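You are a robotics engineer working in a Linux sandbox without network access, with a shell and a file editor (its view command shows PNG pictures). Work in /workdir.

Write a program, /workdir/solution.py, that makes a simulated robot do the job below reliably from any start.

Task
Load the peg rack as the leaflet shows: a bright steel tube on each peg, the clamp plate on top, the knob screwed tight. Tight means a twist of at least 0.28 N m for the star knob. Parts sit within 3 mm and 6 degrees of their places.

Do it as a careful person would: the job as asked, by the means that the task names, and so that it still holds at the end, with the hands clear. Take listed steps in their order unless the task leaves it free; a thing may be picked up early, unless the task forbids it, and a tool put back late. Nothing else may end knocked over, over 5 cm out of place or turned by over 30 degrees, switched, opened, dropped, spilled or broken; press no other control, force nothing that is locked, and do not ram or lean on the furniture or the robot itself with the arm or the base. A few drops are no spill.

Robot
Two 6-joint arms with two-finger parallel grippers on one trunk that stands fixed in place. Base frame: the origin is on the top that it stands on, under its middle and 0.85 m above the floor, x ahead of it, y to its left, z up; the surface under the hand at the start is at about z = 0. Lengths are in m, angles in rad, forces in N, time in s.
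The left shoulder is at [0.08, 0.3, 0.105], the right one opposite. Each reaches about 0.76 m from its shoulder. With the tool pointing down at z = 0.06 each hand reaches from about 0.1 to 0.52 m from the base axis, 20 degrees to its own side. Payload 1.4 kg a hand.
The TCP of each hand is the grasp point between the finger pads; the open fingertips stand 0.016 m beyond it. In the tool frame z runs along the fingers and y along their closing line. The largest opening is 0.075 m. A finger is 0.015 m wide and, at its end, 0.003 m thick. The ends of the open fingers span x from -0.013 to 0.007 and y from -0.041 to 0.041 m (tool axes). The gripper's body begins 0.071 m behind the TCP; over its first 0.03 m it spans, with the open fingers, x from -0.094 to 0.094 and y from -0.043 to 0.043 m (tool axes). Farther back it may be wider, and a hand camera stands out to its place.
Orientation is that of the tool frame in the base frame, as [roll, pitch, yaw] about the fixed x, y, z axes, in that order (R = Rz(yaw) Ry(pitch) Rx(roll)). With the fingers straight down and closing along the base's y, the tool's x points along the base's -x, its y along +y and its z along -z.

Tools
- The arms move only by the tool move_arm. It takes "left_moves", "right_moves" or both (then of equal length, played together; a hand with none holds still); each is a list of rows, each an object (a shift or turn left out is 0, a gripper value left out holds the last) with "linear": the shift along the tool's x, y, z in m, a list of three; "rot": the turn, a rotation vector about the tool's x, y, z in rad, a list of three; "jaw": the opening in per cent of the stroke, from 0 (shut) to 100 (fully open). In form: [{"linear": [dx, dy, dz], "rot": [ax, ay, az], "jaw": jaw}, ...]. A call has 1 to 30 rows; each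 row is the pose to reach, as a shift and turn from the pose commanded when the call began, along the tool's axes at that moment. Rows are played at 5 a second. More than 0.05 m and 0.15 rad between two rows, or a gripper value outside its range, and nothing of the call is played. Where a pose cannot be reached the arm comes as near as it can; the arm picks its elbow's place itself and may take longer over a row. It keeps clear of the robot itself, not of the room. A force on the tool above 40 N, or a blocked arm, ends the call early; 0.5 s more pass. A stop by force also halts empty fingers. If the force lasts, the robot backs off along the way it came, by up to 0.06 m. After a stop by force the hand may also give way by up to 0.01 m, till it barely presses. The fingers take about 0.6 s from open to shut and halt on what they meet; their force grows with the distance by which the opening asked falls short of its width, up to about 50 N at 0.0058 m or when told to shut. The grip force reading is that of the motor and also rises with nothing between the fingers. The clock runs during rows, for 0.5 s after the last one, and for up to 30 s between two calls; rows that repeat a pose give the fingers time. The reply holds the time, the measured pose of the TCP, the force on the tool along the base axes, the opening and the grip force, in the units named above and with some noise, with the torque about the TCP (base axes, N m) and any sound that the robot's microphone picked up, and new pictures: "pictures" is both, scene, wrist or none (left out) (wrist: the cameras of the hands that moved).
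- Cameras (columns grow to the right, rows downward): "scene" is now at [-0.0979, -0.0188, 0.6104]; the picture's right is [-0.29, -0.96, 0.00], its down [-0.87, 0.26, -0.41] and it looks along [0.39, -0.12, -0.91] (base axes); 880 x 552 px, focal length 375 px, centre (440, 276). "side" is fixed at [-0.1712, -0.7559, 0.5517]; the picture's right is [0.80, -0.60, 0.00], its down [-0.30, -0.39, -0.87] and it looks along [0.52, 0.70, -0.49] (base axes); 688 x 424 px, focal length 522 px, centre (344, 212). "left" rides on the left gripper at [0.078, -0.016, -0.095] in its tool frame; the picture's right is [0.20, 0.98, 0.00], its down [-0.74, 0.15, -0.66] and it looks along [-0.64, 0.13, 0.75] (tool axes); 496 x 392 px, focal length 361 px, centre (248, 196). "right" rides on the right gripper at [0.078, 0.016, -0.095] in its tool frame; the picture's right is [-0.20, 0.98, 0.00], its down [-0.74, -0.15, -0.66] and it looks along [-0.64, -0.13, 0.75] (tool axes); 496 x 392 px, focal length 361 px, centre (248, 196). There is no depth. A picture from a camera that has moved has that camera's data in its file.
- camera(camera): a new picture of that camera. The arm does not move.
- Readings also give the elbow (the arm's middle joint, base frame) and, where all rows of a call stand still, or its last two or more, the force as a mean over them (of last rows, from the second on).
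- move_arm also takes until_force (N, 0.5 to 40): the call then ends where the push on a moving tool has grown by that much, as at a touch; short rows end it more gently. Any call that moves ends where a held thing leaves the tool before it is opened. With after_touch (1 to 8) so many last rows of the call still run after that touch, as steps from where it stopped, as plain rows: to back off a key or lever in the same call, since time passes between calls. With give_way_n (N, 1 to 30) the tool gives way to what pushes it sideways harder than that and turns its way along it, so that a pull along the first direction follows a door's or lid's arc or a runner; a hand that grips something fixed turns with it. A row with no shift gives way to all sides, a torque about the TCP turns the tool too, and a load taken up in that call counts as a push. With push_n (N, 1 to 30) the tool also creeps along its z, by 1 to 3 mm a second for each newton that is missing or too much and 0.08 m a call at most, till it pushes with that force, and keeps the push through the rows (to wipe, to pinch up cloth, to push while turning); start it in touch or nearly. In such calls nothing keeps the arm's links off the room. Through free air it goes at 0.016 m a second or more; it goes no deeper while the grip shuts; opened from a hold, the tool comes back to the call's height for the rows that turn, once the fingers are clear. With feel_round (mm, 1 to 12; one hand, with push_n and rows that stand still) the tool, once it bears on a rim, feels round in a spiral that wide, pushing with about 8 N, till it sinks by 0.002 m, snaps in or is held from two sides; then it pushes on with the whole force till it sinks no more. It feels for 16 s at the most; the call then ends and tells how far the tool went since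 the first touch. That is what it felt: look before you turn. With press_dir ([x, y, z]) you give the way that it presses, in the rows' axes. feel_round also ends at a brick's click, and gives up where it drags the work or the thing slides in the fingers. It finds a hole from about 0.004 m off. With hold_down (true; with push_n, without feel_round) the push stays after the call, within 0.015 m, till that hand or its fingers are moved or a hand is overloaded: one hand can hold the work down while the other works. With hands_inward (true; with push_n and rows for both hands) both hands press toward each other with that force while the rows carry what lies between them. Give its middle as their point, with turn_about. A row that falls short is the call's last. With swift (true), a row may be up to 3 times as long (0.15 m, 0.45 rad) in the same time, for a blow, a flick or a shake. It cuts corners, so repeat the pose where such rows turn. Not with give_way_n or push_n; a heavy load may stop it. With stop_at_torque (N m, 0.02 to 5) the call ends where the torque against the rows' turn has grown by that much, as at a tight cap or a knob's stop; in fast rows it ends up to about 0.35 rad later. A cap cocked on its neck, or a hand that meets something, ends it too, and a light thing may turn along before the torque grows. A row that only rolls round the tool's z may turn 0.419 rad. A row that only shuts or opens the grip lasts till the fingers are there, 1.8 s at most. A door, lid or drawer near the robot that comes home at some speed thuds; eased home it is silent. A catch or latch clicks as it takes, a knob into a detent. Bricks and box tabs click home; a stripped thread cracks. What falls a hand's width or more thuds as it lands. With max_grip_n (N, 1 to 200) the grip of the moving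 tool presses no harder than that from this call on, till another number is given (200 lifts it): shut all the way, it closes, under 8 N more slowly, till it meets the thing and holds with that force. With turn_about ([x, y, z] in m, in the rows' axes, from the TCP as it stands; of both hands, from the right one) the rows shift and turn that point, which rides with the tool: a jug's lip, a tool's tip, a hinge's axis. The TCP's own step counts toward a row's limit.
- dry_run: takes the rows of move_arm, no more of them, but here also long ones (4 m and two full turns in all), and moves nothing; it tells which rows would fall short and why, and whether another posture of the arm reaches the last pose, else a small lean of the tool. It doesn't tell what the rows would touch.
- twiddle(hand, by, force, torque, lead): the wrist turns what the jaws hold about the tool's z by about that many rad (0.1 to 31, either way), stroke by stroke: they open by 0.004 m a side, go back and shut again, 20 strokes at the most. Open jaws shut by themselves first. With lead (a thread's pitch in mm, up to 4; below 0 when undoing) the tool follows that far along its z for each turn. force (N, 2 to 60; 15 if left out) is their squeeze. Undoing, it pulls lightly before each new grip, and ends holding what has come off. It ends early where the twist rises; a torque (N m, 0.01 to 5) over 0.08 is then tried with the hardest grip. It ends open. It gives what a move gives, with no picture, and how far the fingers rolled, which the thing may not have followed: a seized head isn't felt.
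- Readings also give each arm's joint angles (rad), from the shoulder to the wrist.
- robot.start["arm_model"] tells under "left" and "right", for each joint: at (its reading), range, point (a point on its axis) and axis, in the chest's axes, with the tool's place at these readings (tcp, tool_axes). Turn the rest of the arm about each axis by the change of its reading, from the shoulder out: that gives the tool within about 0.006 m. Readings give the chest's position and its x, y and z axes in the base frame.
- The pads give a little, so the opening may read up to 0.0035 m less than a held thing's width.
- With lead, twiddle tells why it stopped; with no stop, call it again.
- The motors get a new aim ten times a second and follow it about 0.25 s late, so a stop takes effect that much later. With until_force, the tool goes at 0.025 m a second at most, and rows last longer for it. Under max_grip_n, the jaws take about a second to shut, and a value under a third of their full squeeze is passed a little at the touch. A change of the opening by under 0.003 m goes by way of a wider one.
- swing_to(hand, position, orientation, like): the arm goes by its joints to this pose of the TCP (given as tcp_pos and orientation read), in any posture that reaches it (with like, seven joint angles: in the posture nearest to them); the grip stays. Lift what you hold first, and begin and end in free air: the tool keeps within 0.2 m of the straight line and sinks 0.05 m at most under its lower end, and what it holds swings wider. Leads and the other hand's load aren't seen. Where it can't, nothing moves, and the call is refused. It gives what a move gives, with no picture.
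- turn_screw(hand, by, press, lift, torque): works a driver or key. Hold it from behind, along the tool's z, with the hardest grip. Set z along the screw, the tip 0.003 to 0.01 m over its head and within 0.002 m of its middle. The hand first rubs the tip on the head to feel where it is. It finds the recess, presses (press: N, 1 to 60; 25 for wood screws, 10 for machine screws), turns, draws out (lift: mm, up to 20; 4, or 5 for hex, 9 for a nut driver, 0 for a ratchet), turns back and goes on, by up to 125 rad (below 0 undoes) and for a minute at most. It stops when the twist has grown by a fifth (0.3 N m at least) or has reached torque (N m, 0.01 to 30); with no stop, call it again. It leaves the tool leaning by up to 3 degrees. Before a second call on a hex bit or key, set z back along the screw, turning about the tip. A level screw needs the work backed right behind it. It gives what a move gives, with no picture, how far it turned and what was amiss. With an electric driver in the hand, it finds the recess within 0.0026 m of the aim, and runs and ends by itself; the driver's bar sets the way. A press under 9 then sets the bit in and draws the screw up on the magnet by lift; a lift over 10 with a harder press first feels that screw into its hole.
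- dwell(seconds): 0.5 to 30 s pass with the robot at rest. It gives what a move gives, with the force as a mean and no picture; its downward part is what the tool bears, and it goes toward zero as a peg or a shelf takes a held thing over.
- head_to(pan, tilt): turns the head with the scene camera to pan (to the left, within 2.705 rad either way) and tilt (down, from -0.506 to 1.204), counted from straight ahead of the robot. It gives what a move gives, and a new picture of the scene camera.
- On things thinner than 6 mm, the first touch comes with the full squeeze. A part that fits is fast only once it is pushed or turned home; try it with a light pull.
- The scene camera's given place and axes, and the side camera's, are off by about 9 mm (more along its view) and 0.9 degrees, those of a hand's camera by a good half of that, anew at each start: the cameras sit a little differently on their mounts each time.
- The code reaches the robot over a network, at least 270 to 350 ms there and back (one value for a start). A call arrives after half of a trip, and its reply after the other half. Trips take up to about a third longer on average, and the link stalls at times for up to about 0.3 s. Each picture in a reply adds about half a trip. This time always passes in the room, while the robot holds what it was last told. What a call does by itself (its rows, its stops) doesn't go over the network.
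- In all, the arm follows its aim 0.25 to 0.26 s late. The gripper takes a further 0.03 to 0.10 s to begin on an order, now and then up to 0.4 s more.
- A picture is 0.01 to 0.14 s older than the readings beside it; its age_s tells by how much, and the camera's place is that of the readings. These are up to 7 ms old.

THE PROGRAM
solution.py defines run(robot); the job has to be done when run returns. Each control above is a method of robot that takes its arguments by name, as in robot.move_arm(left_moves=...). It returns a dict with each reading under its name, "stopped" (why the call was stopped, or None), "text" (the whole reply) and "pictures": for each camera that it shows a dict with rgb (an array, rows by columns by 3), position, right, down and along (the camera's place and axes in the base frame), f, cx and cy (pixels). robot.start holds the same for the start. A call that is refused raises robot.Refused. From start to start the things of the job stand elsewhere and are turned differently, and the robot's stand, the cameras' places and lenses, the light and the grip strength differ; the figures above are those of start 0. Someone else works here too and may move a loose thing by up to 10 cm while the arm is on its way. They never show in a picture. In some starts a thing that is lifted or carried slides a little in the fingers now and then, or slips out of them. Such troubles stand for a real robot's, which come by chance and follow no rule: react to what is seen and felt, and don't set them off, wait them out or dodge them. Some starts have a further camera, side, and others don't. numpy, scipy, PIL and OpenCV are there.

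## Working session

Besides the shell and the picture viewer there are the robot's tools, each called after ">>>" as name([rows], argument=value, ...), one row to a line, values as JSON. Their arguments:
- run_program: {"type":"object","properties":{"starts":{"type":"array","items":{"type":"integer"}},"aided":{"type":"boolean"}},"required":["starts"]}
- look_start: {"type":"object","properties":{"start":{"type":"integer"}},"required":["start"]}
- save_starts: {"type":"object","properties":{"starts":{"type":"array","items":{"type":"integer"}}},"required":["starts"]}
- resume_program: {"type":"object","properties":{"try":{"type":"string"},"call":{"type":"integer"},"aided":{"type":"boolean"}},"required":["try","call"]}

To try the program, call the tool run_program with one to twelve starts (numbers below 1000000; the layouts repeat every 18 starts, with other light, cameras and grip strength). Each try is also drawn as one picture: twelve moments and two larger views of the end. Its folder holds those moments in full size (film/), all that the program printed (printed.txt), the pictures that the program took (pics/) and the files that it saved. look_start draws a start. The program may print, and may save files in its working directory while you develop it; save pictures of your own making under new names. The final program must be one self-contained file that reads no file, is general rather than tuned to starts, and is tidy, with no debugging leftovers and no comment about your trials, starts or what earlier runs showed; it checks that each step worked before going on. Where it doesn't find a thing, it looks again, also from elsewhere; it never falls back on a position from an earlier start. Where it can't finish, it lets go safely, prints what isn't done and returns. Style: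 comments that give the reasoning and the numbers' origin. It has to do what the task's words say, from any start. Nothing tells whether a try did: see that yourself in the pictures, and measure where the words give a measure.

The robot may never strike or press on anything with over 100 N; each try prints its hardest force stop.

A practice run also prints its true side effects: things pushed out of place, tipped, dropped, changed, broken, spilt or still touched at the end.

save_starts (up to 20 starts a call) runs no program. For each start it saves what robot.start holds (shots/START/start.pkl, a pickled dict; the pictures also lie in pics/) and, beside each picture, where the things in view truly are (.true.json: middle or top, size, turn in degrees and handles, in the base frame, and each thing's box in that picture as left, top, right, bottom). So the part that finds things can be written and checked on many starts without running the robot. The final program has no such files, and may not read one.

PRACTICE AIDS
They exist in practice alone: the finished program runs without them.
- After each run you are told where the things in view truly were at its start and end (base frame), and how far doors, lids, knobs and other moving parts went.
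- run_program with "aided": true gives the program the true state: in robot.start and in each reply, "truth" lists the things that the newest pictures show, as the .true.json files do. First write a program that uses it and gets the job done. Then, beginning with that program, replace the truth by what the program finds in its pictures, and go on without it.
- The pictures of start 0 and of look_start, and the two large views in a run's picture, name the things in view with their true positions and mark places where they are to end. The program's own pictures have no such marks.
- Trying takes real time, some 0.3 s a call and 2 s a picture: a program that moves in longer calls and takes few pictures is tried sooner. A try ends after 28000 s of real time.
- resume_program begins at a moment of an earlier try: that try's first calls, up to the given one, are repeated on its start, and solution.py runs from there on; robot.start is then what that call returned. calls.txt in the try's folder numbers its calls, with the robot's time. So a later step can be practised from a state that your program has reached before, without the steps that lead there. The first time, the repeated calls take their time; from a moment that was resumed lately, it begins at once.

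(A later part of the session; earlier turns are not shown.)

```bash
cd /workdir && sed -n 546,890p solution.py
```

```text
# --------------------------------------------------------------------------------- the bench

# Real parts reach a likeness of 0.53 or more in the head's pictures, their lookalikes seldom 0.5.
PLAIN, LIKELY, POSSIBLE = 0.62, 0.48, 0.3
LEAFLET = 0.3   # it stands this far behind the rack, and no part lies that far
CYLINDER_TOP = 0.118   # the height of the black cylinders, which stand close by the parts
CLUTTER_TOP, LEAFLET_TOP = 0.21, 0.27   # the pendant with its film, the next tallest thing, is 0.18 high
TUBE_RIM = np.c_[0.0138 * around(24), [TUBE.height / 2] * 24]   # midway between bore and flank
CELL = 0.008
CELLS = np.moveaxis(np.mgrid[0:0.68:CELL, -0.96:0.96:CELL, 0:0.32:CELL], 0, -1)


class Bench:
    """What is known of the things on the bench, and how they are found in pictures."""

    def __init__(self):
        self.board = self.rack = None
        self.loose, self.mounted = [], []
        self.blanks = []       # what a hand came for and did not find
        self.distance = None   # from each of the CELLS to the nearest clutter
        self.bare = np.zeros(CELLS.shape[:2], bool)   # where nothing tall stands

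    def level(self, place):
        """The height of the ground at places: that of the table, the kit's board or the rack's disc."""
        place = np.asarray(place)[..., :2]
        on_board = (abs((place - self.board[:2, 3]) @ self.board[:2, :2]) < BOARD_HALF).all(-1)
        return BOARD_TOP * on_board + DISC_TOP * (norm(place - self.rack.place[:2], axis=-1) < DISC)

    def caught(self, thing):
        """Whether a loose thing sits on the rack, higher than if it lay on its disc."""
        x, y, z = thing.place - self.rack.place
        return np.hypot(x, y) < DISC + 0.01 and z > PEG_TOP - 0.005 and bool(thing.kind.perches)

    def find_kit(self, view):
        """Finds the board and the rack on it. Returns how the camera truly sits, or None."""
        red, green, blue = np.moveaxis(cv2.blur(view.image, (3, 3)), 2, 0)
        rows, columns = np.nonzero((green > 1.25 * red) & (green > 1.15 * blue) & (green > 35))
        board = view.ground(np.c_[columns, rows], BOARD_TOP)[:, :2]
        board = board[within_reach(board)]
        if len(board) < 3000:
            return None
        board = board[norm(board - np.median(board, 0), axis=1) < 0.45]
        axis = np.linalg.eigh(np.cov(board.T))[1][:, 1]
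        heading = turn(Z, np.arctan2(axis[1], axis[0]))
        rows, columns = np.nonzero((blue > 1.6 * red) & (blue > 1.2 * green) & (blue > 70))
        pegs = view.ground(np.c_[columns, rows], BOARD_TOP + PEG_TOP - 0.008)[:, :2]
        pegs = pegs[(abs((pegs - board.mean(0)) @ heading[:2, :2]) < [0.2, 0.08]).all(1)]
        if len(pegs) < 100:
            return None
        kit = shift(*np.median(pegs, 0), BOARD_TOP) @ heading
        middle = view.project(kit[None, :3, 3])
        slid, _ = view.slide(view.edges([RACK.shapes[0]], [inv(view.pose) @ kit]), 30, 1)
        kit[:3, 3] = view.ground(middle + slid, BOARD_TOP)

        def flat(x):
            return shift(*x[:2]) @ turn(Z, x[2])

        def poses(x):
            board = inv(view.pose @ nudge(x[:6])) @ kit @ flat(x[6:9])
            return [board, board @ flat(x[9:])]

        # The camera is off by 9 mm and 0.9 degrees; the rack sits square in the board's middle.
        prior = spread([0.007, 0.007, 0.012], [0.012] * 3, [0.03, 0.03, 0.1], [0.002, 0.002, 0.02])
        x, _, borne, seen = view.fit([BOARD, RACK.shapes[0]], poses, prior, reaches=(10, 7, 5, 3, 2, 1.5, 1, 1))
        if (borne <= 0.4 * seen).any():
            return None
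        self.board = kit @ flat(x[6:9])
        self.rack = Thing(RACK, self.board @ flat(x[9:]))
        return nudge(x[:6])

    def follow_rack(self, view):
        """Notices if the rack, which stands loose, has been moved with all that is on it."""
        things, back, place = [self.rack] + self.mounted, inv(view.pose), self.rack.place.copy()
        shapes = [thing.shape for thing in things]

        def motion(x):
            return shift(*x[:2]) @ shift(*place) @ turn(Z, x[2]) @ shift(*-place)

        def poses(x):
            return [back @ motion(x) @ thing.T for thing in things]

        # 70 pixels are over 0.1 m, and the pegs repeat every sixth of a turn.
        (slid, _), angle = max(((view.slide(view.edges(shapes, poses([0, 0, angle])), 70, 1), angle)
                                for angle in np.radians([0, -10, 10, -20, 20, 30])), key=lambda entry: entry[0][1])
        start = (view.ground(view.project(place[None])[0] + slid, place[Z]) - place)[:2]
        x, _, borne, seen = view.fit(shapes, poses, spread(0.1, 0.1, 0.5), [*start, angle])
        if borne.sum() > 0.45 * seen.sum() and (norm(x[:2]) > 0.008 or abs(x[2]) > 0.1):
            for thing in things:
                thing.T = motion(x) @ thing.T

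    def refine(self, view, thing, reaches):
        """Fits a resting thing to the picture."""
        (x, y, z), back, start = thing.place, inv(view.pose), thing.T
        # It rests level, unless it is the plate or has fallen over, and reaches over an edge.
        ends = np.outer([-1, 1], start[:2, Z]) * (thing.kind.height / 2 + 0.008)
        rim = np.r_[ends, (thing.kind.bulk[:, 2].max() + 0.003) * around(8)]
        askew = np.ptp(self.level(thing.place[:2] + rim)) > 0 and (thing.kind is PLATE or not thing.standing)
        lean = 0.1 if askew else 0.01
        prior = spread([0.01, 0.01, 0.004 if askew else 0.001], [lean, lean, 0.3], 0.5)
        if self.caught(thing):
            prior, reaches = spread([0.01] * 3, [0.3] * 3, 0.5), np.r_[2 * reaches[:2], reaches]

        def moved(v):
            return shift(x, y, z) @ nudge(v) @ shift(-x, -y, -z) @ start @ turn(Z, v[6] * (thing.kind is not TUBE))

        thing.T = moved(view.fit([thing.shape], lambda v: [back @ moved(v)], prior, reaches=reaches)[0])

    def spot(self, view, kind, rests, seeds, reach, blur):
        """Tries resting poses round some places. Returns the things that might be there."""
        back, found = inv(view.pose), []
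        for seed in seeds:
            for level, rest in product(set(self.level(seed[:2] + 0.025 * around(4))), rests):
                thing = Thing(kind, shift(*seed[:2], level) @ rest)
                bore = kind is TUBE and thing.standing and blur == 1   # all that shows well from afar
                edges = view.edges([thing.shape], [back @ thing.T], False, DARK if bore else None)
                slid, score = view.slide(edges, reach, blur)
                if score > (0.55 if bore else 0.2):
                    thing.T[:3, 3] = view.nearest(view.project(thing.place[None])[0] + slid, thing.place)
                    if level in self.level(thing.place[:2] + 0.006 * around(4)):
                        found.append(thing)
        return found

    def pick_out(self, view, candidates, count, blur, least):
        """Fits the likeliest candidates, and takes up to count of them that score at least so much.
        What a thing covers is then hidden, so that no edge is explained twice."""
        def rank(things):
            for thing in things:
                thing.score = likeness(view, thing, blur) + 0.1 * thing.sure   # an earlier look settles a tie
                thing.score -= sum(0.1 for blank in self.blanks if among(thing, [blank], 0.04))
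                if thing.kind is TUBE and self.caught(thing):   # any rim passes for a whole tube seen end on
                    ray = view.pose[:3, 3] - thing.place
                    thing.score -= 0.3 * (thing.T[:3, Z] @ ray > 0.96 * norm(ray))
            return sorted(things, key=lambda thing: -thing.score)

        places, tried, kept = [], [], []
        for thing in rank(candidates):
            twins = sum(norm(thing.place - place) < 0.025 for place in places)
            many_ways = thing.kind is KNOB or self.caught(thing)
            if twins < (12 if many_ways else 4) and len(places) < 4 * (count + 3) and thing.score > least - 0.8:
                places.append(thing.place.copy())
                self.refine(view, thing, blur * np.array([2, 1.5, 1, 0.7]))
                tried.append(thing)
        while tried and len(kept) < count:
            best = rank(tried)[0]
            if best.score < least:
                break
            kept.append(best)
            tried = [thing for thing in tried if not among(thing, kept) and thing.score > least]
            if not best.standing:
                view.hide(view.silhouette(best, 1))
        for thing in kept:
            view.hide(view.silhouette(thing, 1))
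        return kept

    def search(self, view, kind, rests, count, least):
        """Looks for up to count things of a kind in these resting poses."""
        blur = view.blur()
        reach, coarse = (20 if kind is PLATE else 10) * blur, blur
        rows, columns = view.free.shape
        seeds = np.mgrid[reach:columns:2 * reach, reach:rows:2 * reach].reshape(2, -1).T.astype(float)
        if kind is KNOB:
            _, _, sizes, seeds = cv2.connectedComponentsWithStats((is_red(view.image) & view.free).astype(np.uint8))
            seeds = seeds[1:][sizes[1:, cv2.CC_STAT_AREA] > 60 * blur ** 2]
        elif len(rests) > 1:
            if kind is TUBE:   # the gaps between the black cylinders would pass for lying tubes
                view.hide(cv2.dilate(dark_things(view, ~view.free, 20 * blur), np.ones((5, 5))) > 0)
                coarse = 2 * blur
            # To save time, it is sought only where there are bright edges.
            edgy = abs(view.field(ANY, blur)[MARGIN:-MARGIN, MARGIN:-MARGIN]) > 0.4
            edgy &= view.image.min(2) > 0.7 * TABLE_LEVEL
            busy = cv2.blur(edgy.astype(np.float32), (2 * reach + 9 * blur,) * 2)
            seeds = seeds[view.lookup(busy, seeds) > 0.025]
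        seeds = view.ground(seeds, 0.025)
        away = abs(seeds - self.rack.place)
        seeds = seeds[within_reach(seeds) & (away[:, X] < LEAFLET - 0.02) & (away[:, Y] < 0.6)]
        return self.pick_out(view, self.spot(view, kind, rests, seeds, reach, coarse), count, blur, least)

    def find(self, view, kind, count, least):
        """Looks for up to count things of a kind; standing tubes are far easier to tell, so go first."""
        found = []
        for rests in (kind.rests[:1], kind.rests[1:]) if kind is TUBE else [kind.rests]:
            if len(found) < count:
                found += self.search(view, kind, rests, count - len(found), least)
        return found

    def find_caught(self, view, kind):
        """Looks in a close picture for a part that has fallen on the rack."""
        if kind is TUBE:
            view.hide(view.cover([view.project(apply(tube.T, TUBE_RIM)) for tube in self.mounted], 4))
        # The plate is so wide that it can only catch near the stud.
        seeds = self.rack.place[:2] + (0.045 * around(6) if kind is TUBE else np.zeros((1, 2)))
        found = self.pick_out(view, self.spot(view, kind, kind.perches, seeds, 60, 2), 1, 2, LIKELY)
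        return [thing for thing in found if self.caught(thing)]

    def look_over(self, view):
        """Returns the loose parts that a picture shows. Those known already are only checked."""
        for thing in [self.rack] + self.mounted:
            view.hide(view.silhouette(thing, 1))
        found = []
        for thing in self.loose:
            found += self.pick_out(view, [Thing(thing.kind, thing.T.copy())], 1, view.blur(), PLAIN)
        for kind in KNOB, PLATE, TUBE:
            found += self.find(view, kind, self.missing(kind) - sum(thing.kind is kind for thing in found), LIKELY)
        return found

    def update(self, found):
        """Takes new findings in. What a hand has measured stays as it is, unless all parts of its
        kind are seen elsewhere."""
        def elsewhere(thing):
            return sum(other.kind is thing.kind and not among(other, [thing]) for other in found)

        self.loose = [thing for thing in self.loose if thing.sure and elsewhere(thing) < self.missing(thing.kind)]
        self.loose += [thing for thing in found if not among(thing, self.loose)]

    def without(self, things):
        """The bench as it will be once these loose things have been taken up."""
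        bench = copy(self)
        bench.loose = [thing for thing in self.loose if thing not in things]
        return bench

    def parts(self, kind):
        return [thing for thing in self.loose if thing.kind is kind]

    def missing(self, kind):
        """How many parts of a kind are not yet in their places."""
        return (len(PEGS) if kind is TUBE else 1) - sum(thing.kind is kind for thing in self.mounted)

    def map_clutter(self, view, robot):
        """Maps what else stands about, given the mask of the robot's own arms.

        Things stand on the table, so a spot is taken up to the height to which the plumb line
        over it keeps within their pixels. That includes what lies hidden behind them.
        """
        things = [self.rack] + self.mounted + self.loose
        known = np.any([view.silhouette(thing, 2) for thing in things], 0) | robot
        odd = dark_things(view, known) > 0
        pixels = view.project(CELLS.reshape(-1, 3)).reshape(CELLS.shape[:3] + (2,))
        inside = ((pixels > 0) & (pixels < view.free.shape[::-1])).all(-1)
        covered = np.logical_and.accumulate(view.lookup(odd | known, pixels) & inside, 2)
        odd = view.lookup(odd, pixels)
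        taken = covered & odd[:, :, :1] & (CELLS[..., Z] < CLUTTER_TOP)
        # A black cylinder's foot may be hidden by a part, unless that spot has been seen bare.
        top = int(CYLINDER_TOP / CELL)
        self.bare |= ~covered[:, :, top - 1]
        reddish = cv2.blur(view.image[..., 0] - view.image[..., 1], (5, 5)) > 12
        hidden = ~self.bare & odd[:, :, top - 1] & ~view.lookup(reddish, pixels[:, :, top - 1])
        for thing in things:
            hidden &= norm(CELLS[:, :, 0, :2] - thing.place[:2], axis=-1) > thing.kind.bulk[:, 2].max() + 0.015
        taken[hidden, :top + 1] = True
        # The leaflet is too pale to be mapped so.
        taken |= (CELLS[..., X] > self.rack.place[X] + LEAFLET) & (CELLS[..., Z] < LEAFLET_TOP)
        self.distance = CELL * np.where(taken, 0.5 - distance_transform_edt(taken), distance_transform_edt(~taken) - 0.5)


def among(thing, others, within=0.025):
    """Whether the thing is one of the others, seen again; two parts cannot be so near."""
    return any(other.kind is thing.kind and norm(other.place - thing.place) < within for other in others)


def is_red(image):
    """The knob's bright red; the fixture board beside the kit is a much darker one."""
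    return (image[..., 0] > 1.9 * image[..., 1:].max(-1)) & (image[..., 0] > 0.5 * TABLE_LEVEL)


def is_green(image):
    red, green, blue = np.moveaxis(image, -1, 0)
    return (green > 1.15 * red) & (green > 1.1 * blue) & (green > 25)


def dark_things(view, known, size=0):
    """A mask of all that is dark or coloured, no part of the kit, and over size pixels square,
    with what it encloses."""
    image = cv2.blur(view.image, (3, 3))
    red, green = image[..., 0], image[..., 1]
    odd = (((green < 0.45 * TABLE_LEVEL) | (red > 1.4 * green)) & ~(is_green(image) | known)).astype(np.uint8)
    odd = cv2.morphologyEx(cv2.morphologyEx(odd, cv2.MORPH_CLOSE, np.ones((3, 3))), cv2.MORPH_OPEN, np.ones((7, 7)))
    outlines = cv2.findContours(odd, cv2.RETR_EXTERNAL, cv2.CHAIN_APPROX_SIMPLE)[0]
    outlines = [outline for outline in outlines if cv2.contourArea(outline) > size ** 2]
    return cv2.drawContours(np.zeros_like(odd), outlines, -1, 1, -1)


def likeness(view, thing, blur):
    """How well the picture shows a thing: mostly its edges' score, if its surface looks right."""
    score = view.score(thing, blur)
    if thing.kind is not TUBE:
        inside = view.image[view.silhouette(thing, 0) & view.free]
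        if len(inside) < 30:
            return -1
        if thing.kind is KNOB:
            # Its outline is the same from before and behind, but the thread's mouth tells which it
            # is. One that is partly hidden fits about as well in any pose, and mostly stands.
            mouth = 0.2 * view.score(thing, blur, DARK)
            return score + 0.1 + mouth + 0.03 * thing.standing if is_red(inside).mean() > 0.35 else -1
        return score + 0.1 if np.percentile(inside.min(1), 85) > 0.5 * TABLE_LEVEL else -1
    if thing.lying:
        return score + stripes(view, thing, blur)
    # A bright rim tells it from the black cylinders.
    pixels = view.project(apply(thing.T, TUBE_RIM))
    rim = view.lookup(view.image, pixels)[view.shows(pixels)]
    if len(rim) < 9 or np.median(rim.min(1)) < 0.5 * TABLE_LEVEL:
        return -1
    return score - max(0.8 - view.score(thing, blur, DARK), 0) * (blur == 1)


def stripes(view, tube, blur):
    """What the shading adds to a lying tube's score, as its edges alone are mimicked by shadows.

    It mirrors the room in stripes that run along it, are none of them dark, and stop at its ends
    and flanks. The weights are those of a logistic fit to pictures of tubes and their lookalikes.
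    """
    axis, ray = tube.T[:3, Z], tube.place - view.pose[:3, 3]
    across = np.cross(axis, ray) / norm(np.cross(axis, ray))
    along, side = np.mgrid[-42:43:2, -20:21:2][..., None] * MM
    rise = np.sqrt(np.maximum(0.0159 ** 2 - side ** 2, 0))
    pixels = view.project(tube.place + along * axis + side * across + rise * np.cross(axis, across))
    shown = view.shows(pixels)
    if shown[10:-10, 4:-4].mean() < 0.5:
        return -2
    grey = np.where(shown, view.sample(pixels, blur), np.nan)
    shade = np.log(np.maximum(grey, 20) / TABLE_LEVEL)

    def known(measure, values, otherwise=0.1):
        return measure(values[np.isfinite(values)]) if np.isfinite(values).any() else otherwise

    profile = np.array([known(np.median, stripe, np.nan) for stripe in shade[10:-10].T])
    miss, steps = abs(shade - profile)[:, 4:-4], abs(profile[2:] - profile[:-2])
    crosswise = known(np.median, abs(np.diff(profile[4:-4])), 0) + 0.003
    lengthwise = known(np.median, miss[10:-10]) + 0.01
    end = max(known(np.mean, miss[:5]), known(np.mean, miss[-5:])) + 0.02
    flank = min(known(np.max, steps[:3]), known(np.max, steps[-3:])) + 0.02
    darkness = max(-0.47 - known(np.min, profile[4:-4]), 0)
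    return 0.35 * np.log(crosswise / lengthwise) + 0.12 * np.log(end * flank) - 0.6 * darkness + 0.2


def within_reach(places):
    """Whether places lie before the robot, where one of its hands might get to them."""
    x, y = places[..., X], abs(places[..., Y])
    return (x > 0.02) & (np.hypot(x - 0.06, y - 0.3) < 0.66)


# ----------------------------------------------------------------------------------- the arms

# Link lengths and joint ranges are those of robot.start["arm_model"], in the plane of the arm:
# turn, shoulder, elbow, wrist pitch, wrist yaw, roll.
UPPER_ARM, FOREARM, WRIST, TCP = 0.264, (-0.06, 0.245), 0.074, (0.044, 0.0, 0.166)
```

```bash
cd /workdir && sed -n 891,1215p solution.py
```

```text
SHOULDER = (0.02, 0.0, 0.105)
LOWEST = np.array([-2.58, -1.535, 0.035, -1.535, -1.535, -2.059])
HIGHEST = np.array([2.58, 2.059, 3.054, 1.535, 1.535, 2.059])
PARK = np.array([0, -0.6, 1.5, 0.1, 0, 0])   # upright, out of the head camera's way
# Rows go astray where the wrist comes over the first joint's axis, so it is kept this far before it.
WRIST_OUT = 0.07
# By how much friction makes each joint trail its command, measured by driving it to and fro.
DRAG = np.array([7, 15, 13, 14, 10, 9]) * 1e-3
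# The errors of an arm's calibration (see Arm) to begin with, the readings' 2 to 6 degrees being
# mostly the wrist's, and what they change by from pose to pose, by sag and play.
UNCALIBRATED = spread([0.012, 0.012, 0.005], [0.015, 0.015, 0.02], [0.015, 0.01, 0.012, 0.02, 0.04, 0.05], [0.0] * 6)
DRIFT = spread([0.0005] * 3, [0.0] * 3, [0.001, 0.001, 0.002, 0.003, 0.002, 0.003], [0.0] * 6)
STROKE = 0.075
# Corners of a finger's outline: x, distance outward from its gripping face, z (tool axes).
FINGER_BACK = np.array([(5.8, 2.6, 15.6), (5.7, 7.6, -11.8), (5.8, 20.9, -43.9)]) * MM
FINGER_FACE = np.array([(4.8, 0, 15.6), (-7.1, -0.3, 13.5), (-41.9, 1.6, -25.1)]) * MM


def links(q):
    """Frames of forearm, wrist and tool over the arm's foot, for joint angles or a stack of them."""
    q = np.moveaxis(q, -1, 0)
    forearm = turn(Z, q[0]) @ shift(*SHOULDER) @ turn(Y, q[1]) @ shift(z=UPPER_ARM) @ turn(Y, q[2])
    wrist = forearm @ shift(FOREARM[0], 0, FOREARM[1]) @ turn(Y, q[3]) @ shift(z=WRIST)
    return forearm, wrist, wrist @ turn(X, q[4]) @ turn(Z, q[5]) @ shift(*TCP)


def angles_for(T):
    """The joint angles that put the tool at T over the arm's foot; NaN where it is out of reach."""
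    centre = T[..., :3, 3] - T[..., :3, :3] @ TCP
    swivel = np.arctan2(centre[..., Y], centre[..., X])
    M = turn(Z, -swivel) @ T
    pitch = np.arctan2(M[..., X, Z], M[..., Z, Z]) % (2 * np.pi)
    out = np.hypot(centre[..., X], centre[..., Y]) - SHOULDER[X] - WRIST * np.sin(pitch)
    up = centre[..., Z] - SHOULDER[Z] - WRIST * np.cos(pitch)
    length = np.hypot(*FOREARM)
    cosine = (out ** 2 + up ** 2 - UPPER_ARM ** 2 - length ** 2) / (2 * UPPER_ARM * length)
    able = (abs(cosine) < 0.99) & (np.hypot(centre[..., X], centre[..., Y]) > WRIST_OUT)
    bend = np.arccos(np.where(able, cosine, np.nan))
    shoulder = np.arctan2(out, up) - np.arctan2(length * np.sin(bend), UPPER_ARM + length * cosine)
    elbow = bend - np.arctan2(*FOREARM)
    return np.stack([swivel, shoulder, elbow, pitch - shoulder - elbow,
                     -np.arcsin(np.clip(M[..., Y, Z], -1, 1)), np.arctan2(M[..., Y, X], M[..., Y, Y])], -1)


def finger_shape(gap):
    shape = Shape()
    for side in (-1, 1):
        back, face = ((corners + [0, gap / 2, 0]) * [1, side, 1] for corners in (FINGER_BACK, FINGER_FACE))
        for a, b, outward, count in ((*back[:2], side, 14), (*back[1:], side, 24),
                                     (*face[:2], -side, 6), (*face[1:], -side, 24)):
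            for point in np.linspace(a, b, 2 * count + 1)[1::2]:
                shape.marks = np.vstack([shape.marks, [*point, *(b - a), 0, outward, 0, 0, DARK]])
    return shape


def hand_balls(gap):
    """Balls (x, y, z, radius) that fill the hand, from pictures of it; the fingers are wedges."""
    finger = [(x, radius, z, radius) for z, radius, xs in (
        (14.5, 1.5, (-6, 0, 5)), (5, 2.5, (-13, -4, 4)), (-3, 3, (-19, -8, 3)), (-12, 4, (-26, -12, 2)),
        (-25, 6.5, (-36, -18, 0)), (-40, 10, (-52, -28, -4)), (-60, 14, (-78, -54, -30, -6))) for x in xs]
    finger = np.array(finger) * MM + [0, gap / 2, 0, 0]
    rail = [(x, y, -90, 22) for x in (-76, -44, -12) for y in (-28, 0, 28)]
    motor = [(-44, 0, z, 36) for z in (-120, -150, -185)]
    camera = [(88, -18, -106, 24), (88, 18, -106, 24), (45, 0, -125, 20), (10, 0, -135, 20)]
    return np.r_[finger, finger * [1, -1, 1, 1], np.array(rail + motor + camera) * MM]


FOOT_PLATE = np.array([(-36, -100, 0), (-36, 100, 0), (36, 100, 0), (36, -100, 0)]) * MM
NO_BALLS = np.zeros((0, 4))
WRIST_BALLS = np.array([(-62, 0, 0, 45), (0, 0, -74, 48)]) * MM
FOREARM_BALLS = np.array([(-60, 0, 175, 42), (-60, 0, 105, 42), (-25, 0, 20, 60)]) * MM


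class Arm:
    """One arm with its hand camera. Joint angles q are always those that the motors read."""

    def __init__(self, robot, hand):
        self.robot, self.hand, self.side = robot, hand, 1 if hand == "left" else -1
        self.note(robot.start)
        self.aim, self.command = self.q, self.q
        self.way, self.offset = np.zeros(6), np.zeros(6)
        self.foot = shift(0.06, 0.3 * self.side)
        tool = pose(self.reply[hand + "_tcp_pos"],
                    Rotation.from_euler("xyz", self.reply[hand + "_orientation"]).as_matrix())
        self.given_mount = inv(tool) @ View(self.reply["pictures"][hand]).pose
        # The errors of the foot's pose, of the joints' zeros and of the camera's mount. The
        # foot's also take up what the head camera got wrong, as that sets the frame in which the
        # things are known.
        self.error = np.zeros(18)
        self.doubt = UNCALIBRATED + spread([0.0] * 12, [0.005, 0.005, 0.007], [0.007] * 3)
        self.mount_known, self.viewpoints, self.failures = False, [], []
        self.load = self.grasp = None   # the part in the hand, in the tool's frame: now and as gripped
        self.source = None              # the tool's pose where it was taken
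        self.refuge = None              # during close work, the pose in free air to draw back to

    def note(self, reply):
        joints, flip = reply[self.hand + "_joint angles"], -self.side   # the left arm is mirrored
        self.q = np.array([flip * joints[0], joints[1], joints[3], joints[4],
                           flip * (joints[5] - np.pi / 2), flip * joints[6]])
        self.gap, self.reply = reply[self.hand + "_finger_gap"], reply

    @property
    def parked(self):
        return abs(self.q - PARK).max() < 0.1

    @property
    def calibrated(self):
        """Three views of the rack from unlike postures tell the arm's errors apart."""
        return len(self.viewpoints) >= 3

    def grips(self, kind):
        """Whether the shut fingers hold something of this kind's width; the pads give by up to 3.5 mm."""
        return -0.005 < self.gap - kind.width < 0.003

    def tool(self, q=None, error=None):
        """The true pose of the tool, as well as it is known."""
        error = self.error if error is None else error
        return self.foot @ nudge(error) @ links((self.q if q is None else q) + error[6:12])[2]

    def mount(self, error=None):
        """The camera's pose in the tool's frame."""
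        return self.given_mount @ nudge((self.error if error is None else error)[12:])

    def camera(self, error=None):
        return self.tool(error=error) @ self.mount(error)

    def solve(self, T, margin=0.02):
        """The joint angles for true tool poses; NaN where a joint would come too near its stop."""
        q = angles_for(inv(self.foot @ nudge(self.error)) @ T) - self.error[6:12]
        return np.where(((q > LOWEST + margin) & (q < HIGHEST - margin)).all(-1, keepdims=True), q, np.nan)

    def above(self, q, rise):
        """Joint angles that put the tool so much higher than q does. Where the wrist cannot keep
        it as upright there, it leans out from the arm's foot."""
        T = self.tool(q)
        pivot = shift(*T[:3, 3]) @ turn(Z, q[0])
        poses = shift(z=rise) @ pivot @ turn(Y, -0.04 * np.arange(12)) @ inv(pivot) @ T
        return next((raised for raised in self.solve(poses) if np.isfinite(raised[0])), q)

    def balls(self, q, gap, load=NO_BALLS, error=None):
        """Middles and radii of the balls that fill arm, hand and load at these joint angles."""
        error = self.error if error is None else error
        groups, foot = (FOREARM_BALLS, WRIST_BALLS, np.r_[hand_balls(gap), load]), self.foot @ nudge(error)
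        middles = [apply(foot @ frame, group[:, :3]) for frame, group in zip(links(q + error[6:12]), groups)]
        return np.concatenate(middles, -2), np.concatenate(groups)[:, 3]

    def upper_arm(self, q):
        """Points along the arm's foot and its upper arm."""
        elbow = links(q)[0][..., None, :3, 3]
        upper = np.linspace(1, 0, 7)[:, None] * SHOULDER[Z] * -PLUMB + np.linspace(0, 1, 7)[:, None] * elbow
        return apply(self.foot, np.concatenate([0.4 * upper[..., :1, :], upper], -2))

    def mask(self, view):
        """Hides the arm in a picture of another camera."""
        view.conceal(*self.balls(self.q, self.gap))
        view.conceal(self.upper_arm(self.q), np.array([0.05, 0.055] + [0.042] * 5 + [0.06]))
        view.hide(view.cover([view.project(apply(self.foot, FOOT_PLATE))], 2))

    # Seeing

    def view(self):
        """The picture of the last reply, posed by the calibration and with the fingers masked."""
        view = View(self.reply["pictures"][self.hand])
        if self.gap > 0.07 and not self.mount_known:
            self.find_mount(view)
        hulls = []
        for side in (-1, 1):
            (tip, knee, root), face = FINGER_BACK, FINGER_FACE
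            middle = [knee, knee * [1, 0, 1], (-0.029, 0, knee[Z])]
            for corners in ([tip, *face[:2]], [root, (0.006, 0.03, -0.075), (0.006, 0, -0.075), (-0.066, 0, -0.055)]):
                corners = (np.array(corners + middle) + [0, self.gap / 2, 0]) * [1, side, 1]
                hulls.append(view.pixels(apply(inv(self.mount()), corners)))
        view.hide(view.cover(hulls, 3))
        view.pose = self.camera()
        return view

    def find_mount(self, view):
        """Measures how the camera sits on the hand, from where it sees the open fingers. Dark things
        behind them mislead, so nearly all of their outline has to be borne out."""
        shapes, fits = [finger_shape(self.gap)], []

        def poses(x):
            return [inv(self.mount() @ nudge(x))]

        for ahead in np.arange(-18, 19, 4) * MM:
            start = np.array([0, 0, ahead, 0, 0, 0])
            slid, _ = view.slide(view.edges(shapes, poses(start)), 70, 2)
            start[:2] = -slid / view.focal * (0.105 - ahead)   # the fingers are about 0.105 m away
            fits.append(view.fit(shapes, poses, self.prior(self.mount), start, (8, 6, 4, 3, 2, 1.5, 1, 1)))
        x, covariance, borne, seen = max(fits, key=lambda fit: fit[2][0])
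        if borne[0] > 0.8 * seen[0]:
            self.learn(self.mount, x, covariance)
            self.mount_known = True

    def measure_load(self, view):
        """Measures how the load sits in the fingers. Returns whether it is seen.

        Mostly it sits as it was gripped, or has slid a little along its axis. Steel on steel shows
        faint edges, so anything else is believed only if it fits clearly better.
        """
        part, shapes, back = self.grasp, self.load.kind.shapes[:1], inv(self.mount())
        if part.kind is not PLATE:   # the camera looks in between the fingers, so they hide nothing of it
            view.free |= view.silhouette(Thing(part.kind, self.tool() @ self.load.T), 6)

        def poses(x):
            return [back @ part.moved(x)]

        def fit(prior, guesses):
            start = max(guesses, key=lambda x: view.slide(view.edges(shapes, poses(x)), 2, 2)[1] - 3 * norm(x[:3]))
            x, _, borne, seen = view.fit(shapes, poses, prior, start)
            return x, borne[0] / max(seen[0], 20)

        slides, axis = np.arange(-12, 13, 3) * MM, part.T[:3, Z]
        usual = spread(0.002, 0.0007, 0.001, 0.01, 0.015, 0.2)
        usual[:3, :3] += np.outer(axis, axis) * 0.004 ** 2
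        x, share = fit(usual, [np.r_[slide * axis, 0, 0, spin] for slide, spin in product(slides, part.kind.spins)])
        if share < 0.6:
            guesses = [np.array([u, 0, w, 0, pivot, x[5]]) for u, w, pivot in product(slides, slides, np.arange(-4, 5) * 0.12)]
            other = fit(usual + spread(0.008, 0, 0.008, 0, 0.2, 0), guesses)
            x, share = other if other[1] > share + 0.15 else (x, share)
        if share > 0.35:
            self.load.T = part.moved(x)
        return share > 0.35

    def slope(self, frame):
        """How the pose frame(error) follows from the errors."""
        return np.array([change(frame(), frame(self.error + step)) for step in 1e-5 * np.eye(18)]).T / 1e-5

    def prior(self, frame):
        """The covariance of that pose."""
        J = self.slope(frame)
        return J @ (self.doubt + DRIFT) @ J.T

    def learn(self, frame, seen, covariance):
        """A Kalman step: a fit with prior(frame) has put the pose at this nudge from frame()."""
        prior = self.prior(frame)
        gain = (self.doubt + DRIFT) @ self.slope(frame).T @ inv(prior)
        self.error = self.error + gain @ seen
        self.doubt = self.doubt + DRIFT - gain @ (prior - covariance) @ gain.T

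    # Moving

    def move(self, path=(), gap=None, rest=1, look=False):
        """Plays joint angles, one row each, and then rests so many rows.

        Each joint is commanded past its goal by its drag, in the way that it is going.
        """
        commands = [self.command]
        for q in path:
            self.way = np.where(abs(q - self.aim) > 3e-4, np.sign(q - self.aim), self.way)
            self.aim, command = q, np.clip(q + self.offset + DRAG * self.way, LOWEST, HIGHEST)
            steps = int(stride(np.array([commands[-1], command]), 0.046, 0.138)[0]) + 1
            commands += list(np.linspace(commands[-1], command, steps + 1)[1:])
        commands = commands[1:] + commands[-1:] * rest
        for first in range(0, len(commands), 30):
            chunk, start = commands[first:first + 30], links(self.command)[2]
            rows = [{"linear": step[:3].tolist(), "rot": step[3:].tolist()}
                    for step in (change(start, T) for T in links(np.array(chunk))[2])]
            if gap is not None:
                for row in rows:
                    row["jaw"] = float(np.clip(100 * gap / STROKE, 0, 100))
            pictures = "wrist" if look and first + 30 >= len(commands) else "none"
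            self.note(self.robot.move_arm(**{self.hand + "_moves": rows}, pictures=pictures))
            self.command = chunk[-1]
            astray = "out of reach" in self.reply["text"] or abs(self.q - self.command)[:5].max() > 0.15
            if self.reply["stopped"] or astray:
                reason = self.reply["stopped"] or "it does not follow its rows"
                if "robot's body" in self.reply["text"]:   # that would happen again for certain
                    self.failures += [self.q] * 2
                self.take_over()
                raise Setback(f"the {self.hand} arm was stopped: {reason}")

    def take_over(self):
        """Rows count from the commanded pose, which isn't told after a stop or the robot's own
        routines. So the arm is sent to where it stands, which makes that pose known again."""
        self.aim = self.command = np.clip(self.q, LOWEST, HIGHEST)
        self.way, self.offset = np.zeros(6), np.zeros(6)
        T = self.foot @ links(self.command)[2]
        self.note(self.robot.swing_to(hand=self.hand, position=T[:3, 3].tolist(),
                                      orientation=Rotation.from_matrix(T[:3, :3]).as_euler("xyz").tolist()))

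    def unwind(self):
        """Takes the strain off the last joint. With over 0.05 rad of it, the robot counts even a
        row that only opens the fingers as out of reach."""
        if abs(self.command - self.q)[5] > 0.03:
            self.move([np.r_[self.aim[:5], self.q[5] - self.offset[5]]])

    def line(self, goal, step=0.008, start=None):
        """Joint angles along the straight line to the pose goal, from where the tool was last sent."""
        start = self.tool(self.aim) if start is None else start
        way = change(start, goal)
        count = int(max(norm(way[:3]) / step, norm(way[3:]) / (5 * step))) + 1
        path = self.solve(np.array([start @ nudge(way * k / count) for k in range(1, count + 1)]), -0.02)
        if np.isnan(path).any():
            raise Setback(f"the {self.hand} arm cannot follow a straight line")
        return path

    def settle(self, goal, onward, within, tries=4, **options):
        """Comes to rest at a pose close by, ready to go on in the direction onward.

        Friction is repeatable only while no joint turns back. So the joints take a run-up in the
        way that they will go next, and each try is shifted by part of the miss before it.
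        """
        behind = shift(*-0.005 * np.asarray(onward)) @ goal
        start, end = self.line(behind)[-1], self.line(goal)[-1]
        way = np.where(abs(end - start) > 3e-4, np.sign(end - start), np.where(end < self.aim, -1, 1))
        for _ in range(tries):
            run_up = np.linspace(start - 0.008 * way, end, 4)
            self.move(np.r_[self.line(behind)[:-1], run_up[:1], run_up], **options)
            self.offset = np.clip(self.offset + 0.6 * (end - self.q), -0.04, 0.04)
            miss = self.tool()[:3, 3] - goal[:3, 3]
            if norm(miss) > 0.012:
                raise Setback(f"the {self.hand} hand is held up")
            if norm(np.cross(miss, onward)) < within and abs(miss @ onward) < 0.002:
                break


def stride(path, length, angle):
    """The steps of a joint path, in units of so much way or turn of the tool, whichever is more."""
    T = links(path)[2]
    steps = inv(T[:-1]) @ T[1:]
    turned = np.arccos(np.clip((np.trace(steps, axis1=1, axis2=2) - 2) / 2, -1, 1))
    return np.maximum(norm(steps[:, :3, 3], axis=1) / length, turned / angle)
```

```bash
cd /workdir && sed -n 1216,1520p solution.py
```

```text
# ----------------------------------------------------------------------------------- planning

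# The foot of the robot's mast, and those of its arms.
TRUNK = Thing(Kind("trunk", None, [(0, 0, 58, 0, 45), (0, 0, 25, 0, 150),
                                   (60, 300, 62, 0, 150), (60, -300, 62, 0, 150)]), np.eye(4))
# Balls (x, y, z, radius) out of which the robot keeps its arms, as dry runs tell: round its
# leaning mast, and round the arms' feet with their long plates.
GUARD = np.array([(0, 0, 0, 70)] + [(-0.18 * z, 0, z, 35) for z in range(35, 500, 35)]
                 + [(60, y + aside, z, radius) for y in (-300, 300)
                    for aside, z, radius in ((-70, 0, 70), (0, 40, 75), (70, 0, 70))]) * MM
SPINS = np.arange(36) * np.pi / 18
APPROACH, CLOSE = 0.05, 0.033   # the hand looks at a part from this far back along its fingers
LIFT = 0.04
# Clutter is known from one side only, and so mapped too large. Nearness to it costs as it does
# for other things, but only a depth of over one cell is forbidden.
LEEWAY = CELL


def clearances(bench, middles, radii, also=None):
    """How far sets of balls stay from the ground, from each known thing and, last, from clutter."""
    near = abs((middles[..., :2] - bench.board[:2, 3]) @ bench.board[:2, :2]) - BOARD_HALF
    board = np.maximum(near.max(-1), middles[..., Z] - BOARD_TOP)
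    gaps, things = [np.minimum(middles[..., Z], board)], [TRUNK, bench.rack] + bench.mounted + bench.loose
    for thing in things + [also] if also and also not in things else things:
        local, gap = apply(inv(thing.T), middles), np.inf
        for x, y, radius, low, high in thing.kind.bulk:
            out = np.hypot(local[..., X] - x, local[..., Y] - y) - radius
            up = abs(local[..., Z] - (low + high) / 2) - (high - low) / 2
            gap = np.minimum(gap, np.hypot(np.maximum(out, 0), np.maximum(up, 0))
                             + np.minimum(np.maximum(out, up), 0))
        gaps.append(gap)
    cells = np.moveaxis((middles - CELLS[0, 0, 0]) / CELL, -1, 0)
    over_map = np.maximum(middles[..., Z] - CELLS[0, 0, -1, Z], 0)
    gaps.append(map_coordinates(bench.distance, cells, order=1, mode="nearest") + over_map)
    return np.stack([(gap - radii).min(-1) for gap in gaps], -1)


def room_left(gaps):
    """Clearances as they count for what is allowed."""
    return gaps + LEEWAY * (np.arange(gaps.shape[-1]) == gaps.shape[-1] - 1)


def crowding(gaps, margin):
    """A cost that is 0 with the margin kept and 1 at a touch, and grows fast beyond."""
    return (np.maximum(1 - gaps / margin, 0) ** 2 + 200 * np.maximum(-gaps, 0)).sum(-1)


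def folding(arm, q, gap):
    """A cost for the arm's nearness to the robot itself, which judges that by its readings."""
    middles, radii = arm.balls(q, gap, error=np.zeros(18))
    radii[-4:] -= 0.012   # the camera's balls cover its place on either hand
    hand = slice(len(FOREARM_BALLS) + len(WRIST_BALLS), None)
    trunk = norm(middles[..., None, :] - GUARD[:, :3], axis=-1) - GUARD[:, 3]
    upper_arm = norm(middles[..., hand, None, :] - arm.upper_arm(q)[..., None, 1:, :], axis=-1) - 0.055
    other_arm = norm(middles[..., None, :] - arm.upper_arm(PARK)[2:] * [1, -1, 1], axis=-1) - 0.08
    others = np.minimum(trunk.min(-1), other_arm.min(-1))
    gaps = np.minimum((others - radii).min(-1), (upper_arm.min(-1) - radii[hand]).min(-1))
    return crowding(gaps[..., None], 0.02)


def posture_cost(bench, arm, poses, gap, also=None):
    """The cost of passing through tool poses (last axis), and the joint angles for them.

    What has failed costs too, so that it is tried again only when there is nothing else.
    """
    q = arm.solve(poses, 0.035)
    cost = np.full(q.shape[:-2], np.inf)
    able = ~np.isnan(q).any((-1, -2))
    if able.any():
        balls = arm.balls(q[able], gap)
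        gaps = clearances(bench, *balls, also).min(-2)
        room = np.minimum(q[able] - LOWEST, HIGHEST - q[able]).min(-2)
        cramped = (np.maximum(1 - room / 0.2, 0) ** 2).sum(-1) / 2 + folding(arm, q[able], gap).max(-1)
        failed = sum(2 * np.exp(-2 * norm(q[able] - failure, axis=-1).min(-1)) for failure in arm.failures)
        cost[able] = np.where(room_left(gaps).min(-1) > 0, crowding(gaps, 0.012) + cramped + failed, np.inf)
    return cost, q


def load_balls(part):
    """Balls that fill a part in the hand."""
    balls = []
    for x, y, radius, low, high in part.kind.bulk:
        size = min(radius, max((high - low) / 2, 0.012))
        ring = around(12) * (radius - size) if radius - size > 0.004 else np.zeros((1, 2))
        heights = np.linspace(low + size / 2, high - size / 2, int((high - low) / 0.02) + 1)
        balls += [(x + u, y + v, z, size * 1.1) for u, v in ring for z in heights]
    balls = np.array(balls)
    return np.c_[apply(part.T, balls[:, :3]), balls[:, 3]]


def route(bench, arm, goal, gap):
    """A smooth joint path to goal that keeps clear of everything, timed as rows.

    It is a Bezier curve whose inner points are found by sampling round the best so far.
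    """
    random = np.random.default_rng(len(arm.failures))
    load = load_balls(arm.load) if arm.load else NO_BALLS

    def curves(inner, count):
        t = np.linspace(0, 1, count)[:, None]
        ends = np.broadcast_to([arm.aim, goal], inner.shape[:-2] + (2, 6))
        points = np.concatenate([ends[..., :1, :], inner, ends[..., 1:, :]], -2)
        return ([1, 4, 6, 4, 1] * t ** np.arange(5) * (1 - t) ** np.arange(4, -1, -1)) @ points

    def costs(inner):
        q = curves(inner, 28)
        middles, radii = arm.balls(q, gap, load)
        out = links(q * [0, 1, 1, 1, 0, 0])[1][..., X, 3:] - WRIST_OUT + 0.025
        gaps = np.concatenate([out, clearances(bench, middles, radii)], -1)
        # Next to the ends the hand is among things by design; from there it must win room.
        way = norm(np.diff(middles[:, :, [5, 3, 0]], axis=1), axis=-1).max(-1)
        margin = 0.025 if len(arm.viewpoints) > 1 else 0.045
        crowd = crowding(gaps, margin) + folding(arm, q, gap)
        room = room_left(gaps)
        least = room[:, 1:-1] - np.minimum(room[:, :1], 0)   # no tighter than it stands now
        return (way * (1 + 8 * (crowd[:, 1:] + crowd[:, :-1]))).sum(1), least.min((1, 2))

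    straight = np.linspace(arm.aim, goal, 5)[1:4]
    inner = straight - np.linspace(0, 1.5, 7)[:, None, None] * [0, 0.35, 0, 0.2, 0, 0]   # ever higher arcs
    scatter = np.array([0.15, 0.15, 0.15, 0.2, 0.1, 0.15])
    for attempt in range(8):
        cost, least = costs(np.clip(inner, LOWEST + 0.03, HIGHEST - 0.03, out=inner))
        order = np.argsort(cost)
        best, clear = inner[order[0]], least[order[0]]
        if attempt > 1 and clear > 0.01:
            break
        leaders = inner[order[:4]]
        inner = np.r_[leaders, np.repeat(leaders, 7, 0) + scatter * 0.8 ** attempt * random.normal(size=(28, 3, 6))]
    if clear < -0.003:
        raise Setback(f"no clear way for the {arm.hand} arm")
    path = curves(best, 80)
    # The joints trail their commands unequally, which bends the path in step with the speed. So
    # that is 0.16 m/s in the open and a quarter of it next to things, and eases in and out.
    room = clearances(bench, *arm.balls(path[1:], gap, load)).min(-1)
    way = np.r_[0, np.cumsum(stride(path, 0.032, 0.11) / np.clip(room / 0.05, 0.25, 1) + 1e-6)]
    speed = np.ones(int(way[-1]) + 4)
    speed[[0, -1]], speed[[1, -2]] = 0.3, 0.65
    marks = np.cumsum(speed) / speed.sum() * way[-1]
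    return np.stack([np.interp(marks, way, joint) for joint in path.T], -1)


def viewpoint(bench, arm, target):
    """Joint angles from which the hand camera sees target from high up, unlike those before."""
    leans = turn(X, np.radians([-25, 0, 25]))[:, None] @ turn(Y, np.radians(np.arange(-45, 46, 15)))
    # The target is to lie in the upper half of the picture, clear of the fingers.
    distances = np.array([0.22, 0.26, 0.32, 0.4])
    aims = apply(arm.mount(), distances[:, None] * [0, -0.2, 1])
    poses = shift(*target) @ turn(Z, SPINS[:, None, None]) @ leans.reshape(-1, 1, 4, 4) @ DOWN @ shift(*-aims.T)
    steep = ((poses @ arm.mount())[..., Z, 3] - target[Z]) / distances
    poses[(poses[..., Z, 3] < 0.15) | (steep < 0.5)] = np.nan
    cost, q = posture_cost(bench, arm, poses[..., None, :, :], STROKE)
    q = q[..., 0, :]
    # An arm that is not yet calibrated may be 2 cm off, so it keeps well over the stud.
    cost += 0.2 * abs(q[..., 4:]).sum(-1) + 5 * distances + 1 - steep + 40 * np.maximum(0.185 - poses[..., Z, 3], 0)
    for earlier in arm.viewpoints:
        cost += 2 * np.exp(-norm(q - earlier, axis=-1))
    if not np.isfinite(cost).any():
        return None
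    return q.reshape(-1, 6)[np.nanargmin(cost)]


def grips(kind):
    """The tool's poses in a part's frame, for each tilt about the line on which the fingers close."""
    along = kind.grip - kind.slant * (1 - np.cos(kind.tilts))
    return shift(z=along) @ turn(Y, kind.tilts) @ DOWN @ shift(z=-kind.beyond - kind.backs)


def overhand(tools):
    """A cost for how far tools lean. The fingers are to come from above and close about level."""
    cost = 0.4 * (1 + tools[..., Z, Z]) + 3 * tools[..., Z, Y] ** 2
    return np.where((tools[..., Z, Z] < -0.5) & (abs(tools[..., Z, Y]) < 0.36), cost, np.inf)


def pick_options(bench, arm, thing):
    """Cost, joint angles over the part, and the part's frame for each (end, tilt, spin) of a grip."""
    kind, T = thing.kind, thing.T
    if not thing.standing and kind is not PLATE:   # spin 0 closes the fingers level
        T = T @ turn(Z, np.arctan2(T[Z, Y], T[Z, X]))
    lying_tube = kind is TUBE and thing.lying
    frames = np.array([T, T @ DOWN] if lying_tube else [T])[:, None, None] @ turn(Z, SPINS)
    tools = frames @ grips(kind)[:, None]
    poses = np.stack([tools, tools @ shift(z=-APPROACH / 2), shift(z=LIFT) @ tools, tools @ shift(z=-APPROACH)], -3)
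    poses[np.isinf(overhand(tools))] = np.nan
    cost, q = posture_cost(bench, arm, poses, kind.width + 0.012, thing)
    # From low down a part is measured less well, and a lying tube is hardly told from its shadow.
    glancing = np.maximum((tools @ arm.mount())[..., Z, Z] + 0.5, 0)
    cost += overhand(tools) + (12 if lying_tube else 2) * glancing + 1.5 * (kind.backs[:, None] > 0)
    return cost, q[..., -1, :], frames[:, 0]


class Slot:
    """Where a part is to go. Lowered from hover, it first meets something at entry (heights over T).

    It fits in so many of the SPINS, and may be brought in a grip of up to this tilt. cost is that
    of the further way from a spare place.
    """

    def __init__(self, kind, T, entry=0.0, hover=0.04, spins=len(SPINS), tilt=np.pi, cost=0.0):
        self.kind, self.T, self.entry, self.hover = kind, T, entry, hover
        self.spins, self.tilt, self.cost = spins, tilt, cost
        self.on_rack, self.known = entry > 0, {}

    def options(self, bench, arm):
        """Cost and joint angles over the slot for each (tilt, spin) with which the part can go there."""
        if arm not in self.known:
            tilts = self.kind.tilts[:, None]
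            tools = self.T @ turn(Z, SPINS) @ grips(self.kind)[:, None]
            # The knob's first stroke is to engage its thread, so there has to be room to turn.
            poses = [tools @ turn(Z, angle) for angle in (0.6, 1.2) if self.on_rack and self.kind is KNOB]
            poses = np.stack(poses + [shift(z=height) @ tools for height in (0, self.hover / 2, self.hover)], -3)
            poses[np.isinf(overhand(tools)) | (abs(tilts) > self.tilt)] = np.nan
            cleared = bench.without([thing for thing in bench.loose if bench.caught(thing)])
            cost, q = posture_cost(cleared, arm, poses, self.kind.width + 0.008)
            # Tilted one way, the camera sees less of the rack; the other way it looks along the part,
            # and cannot tell how that leans.
            blind = self.on_rack * np.maximum(3 * tilts, -1.5 * tilts)
            self.known[arm] = cost + overhand(tools) + blind, q[..., -1, :]
        return self.known[arm]


class Plan:
    """The cheapest way for an arm to take a thing to a slot, if need be near given joint angles."""

    def __init__(self, arm, thing, slot, picks, places, near):
        (pick_cost, pick_q, frames), (place_cost, place_q) = picks, places
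        if near is not None:
            pick_cost = pick_cost + 1.5 * abs(pick_q - near).sum(-1)
        end, tilt, spin = np.nonzero(np.isfinite(pick_cost))
        fits = (spin[:, None] - np.arange(len(SPINS))) % (len(SPINS) // slot.spins) == 0
        travel = abs(pick_q[end, tilt, spin, None] - place_q[tilt]).sum(-1)
        cost = pick_cost[end, tilt, spin, None] + place_cost[tilt] + 0.03 * travel + slot.cost
        cost[~fits | np.isnan(cost)] = np.inf
        best, last = np.unravel_index(cost.argmin(), cost.shape)
        end, tilt, spin = end[best], tilt[best], spin[best]
        self.arm, self.thing, self.slot, self.cost = arm, thing, slot, cost.min()
        self.frame, self.grip = frames[end, spin], grips(thing.kind)[tilt]
        self.over_part, self.over_slot = pick_q[end, tilt, spin], place_q[tilt, last]


def cheapest(plans):
    return min((plan for plan in plans if plan and np.isfinite(plan.cost)), key=lambda plan: plan.cost, default=None)


def best_plan(bench, arms, things, slots, near=None):
    plans = []
    for arm, thing in product(arms, things):
        picks = pick_options(bench, arm, thing)
        if np.isfinite(picks[0]).any():
            plans += [Plan(arm, thing, slot, picks, slot.options(bench, arm), near) for slot in slots]
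    return cheapest(plans)


def spare_slots(bench, arms, kind, rests, count, goals):
    """Free places on the ground near the rack, from which a part can go on to one of the goals."""
    spots = bench.rack.place + np.mgrid[-0.12:0.121:0.02, -0.3:0.301:0.02, 0:1].reshape(3, -1).T
    radius = kind.bulk[:, 2].max() if len(rests) == 1 else kind.height / 2 + 0.005
    levels = bench.level(spots[:, None, :2] + around(8) * (radius + 0.008))
    spots[:, Z] = levels[:, 0]
    room = clearances(bench, spots[:, None] + [0, 0, 0.02], np.array([radius]))[:, 1:].min(1)
    cost = np.where((np.ptp(levels, axis=1) == 0) & (room > 0.012),
                    20 * np.maximum(0.05 - room, 0) + norm(spots - bench.rack.place, axis=1), np.inf)
    slots = []
    for _ in range(count):
        spot = spots[cost.argmin()]
        for rest in rests if np.isfinite(cost.min()) else ():
            onward = best_plan(bench, arms, [Thing(kind, shift(*spot) @ rest)], goals)
            if onward:   # the extra pick costs as much as a touch would
                slots.append(Slot(kind, onward.thing.T, cost=onward.cost + cost.min() + 1))
        cost[norm(spots - spot, axis=1) < 0.055] = np.inf
    return slots


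def relay(bench, arms, thing, goals):
    """A plan that stands the thing on a spare place, on its way to one of the goals. If it lies
    too awkwardly for that, it is first laid down elsewhere."""
    kind, bench = thing.kind, bench.without([thing])
    upright = spare_slots(bench, arms, kind, kind.rests[:1], 10, goals)
    plan = best_plan(bench, arms, [thing], upright)
    if not thing.standing and (plan is None or plan.cost > 5):
        lying = [rest for rest in kind.rests if abs(rest[Z, Z]) < 0.9][::2 if kind is TUBE else 2 * len(LOBE_SPINS)]
        plan = cheapest([plan, best_plan(bench, arms, [thing], spare_slots(bench, arms, kind, lying, 6, upright))])
    return plan


def choose(bench, arms, things, slots):
    """The plan for this round: straight to the rack, or by way of a spare place if that is easier."""
    plan = best_plan(bench, arms, things, slots)
    if plan is None or plan.cost > 2.2:   # no way by a spare place costs less
        plan = cheapest([plan] + [relay(bench, arms, thing, slots) for thing in things])
    return plan


# ------------------------------------------------------------------------------------ the job

PLATE_FOOT = DISC_TOP + TUBE.height - 0.010   # the plugs under its pads reach 10 mm into the tubes
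KNOB_FOOT = PLATE_FOOT + PLATE.height
LEAD_IN = 0.007   # the knob slides this far over the stud before its thread begins
PITCH = 0.0015
SEATED = 0.005    # the hand cameras tell a part's height to 2 mm; one that has caught is 9 mm or more up
# Twists in N m, over what the wrist reads while the knob runs free. Once the knob is down they
# grow by TWIST_RATE for each radian. The task asks for 0.28, and from 0.7 on the loose rack turns.
TWIST_ENOUGH, TWIST_AIM, TWIST_RATE = 0.40, 0.52, 1.6
PATIENCE = 12   # the job is given up after setbacks of this weight with no part mounted in between
```

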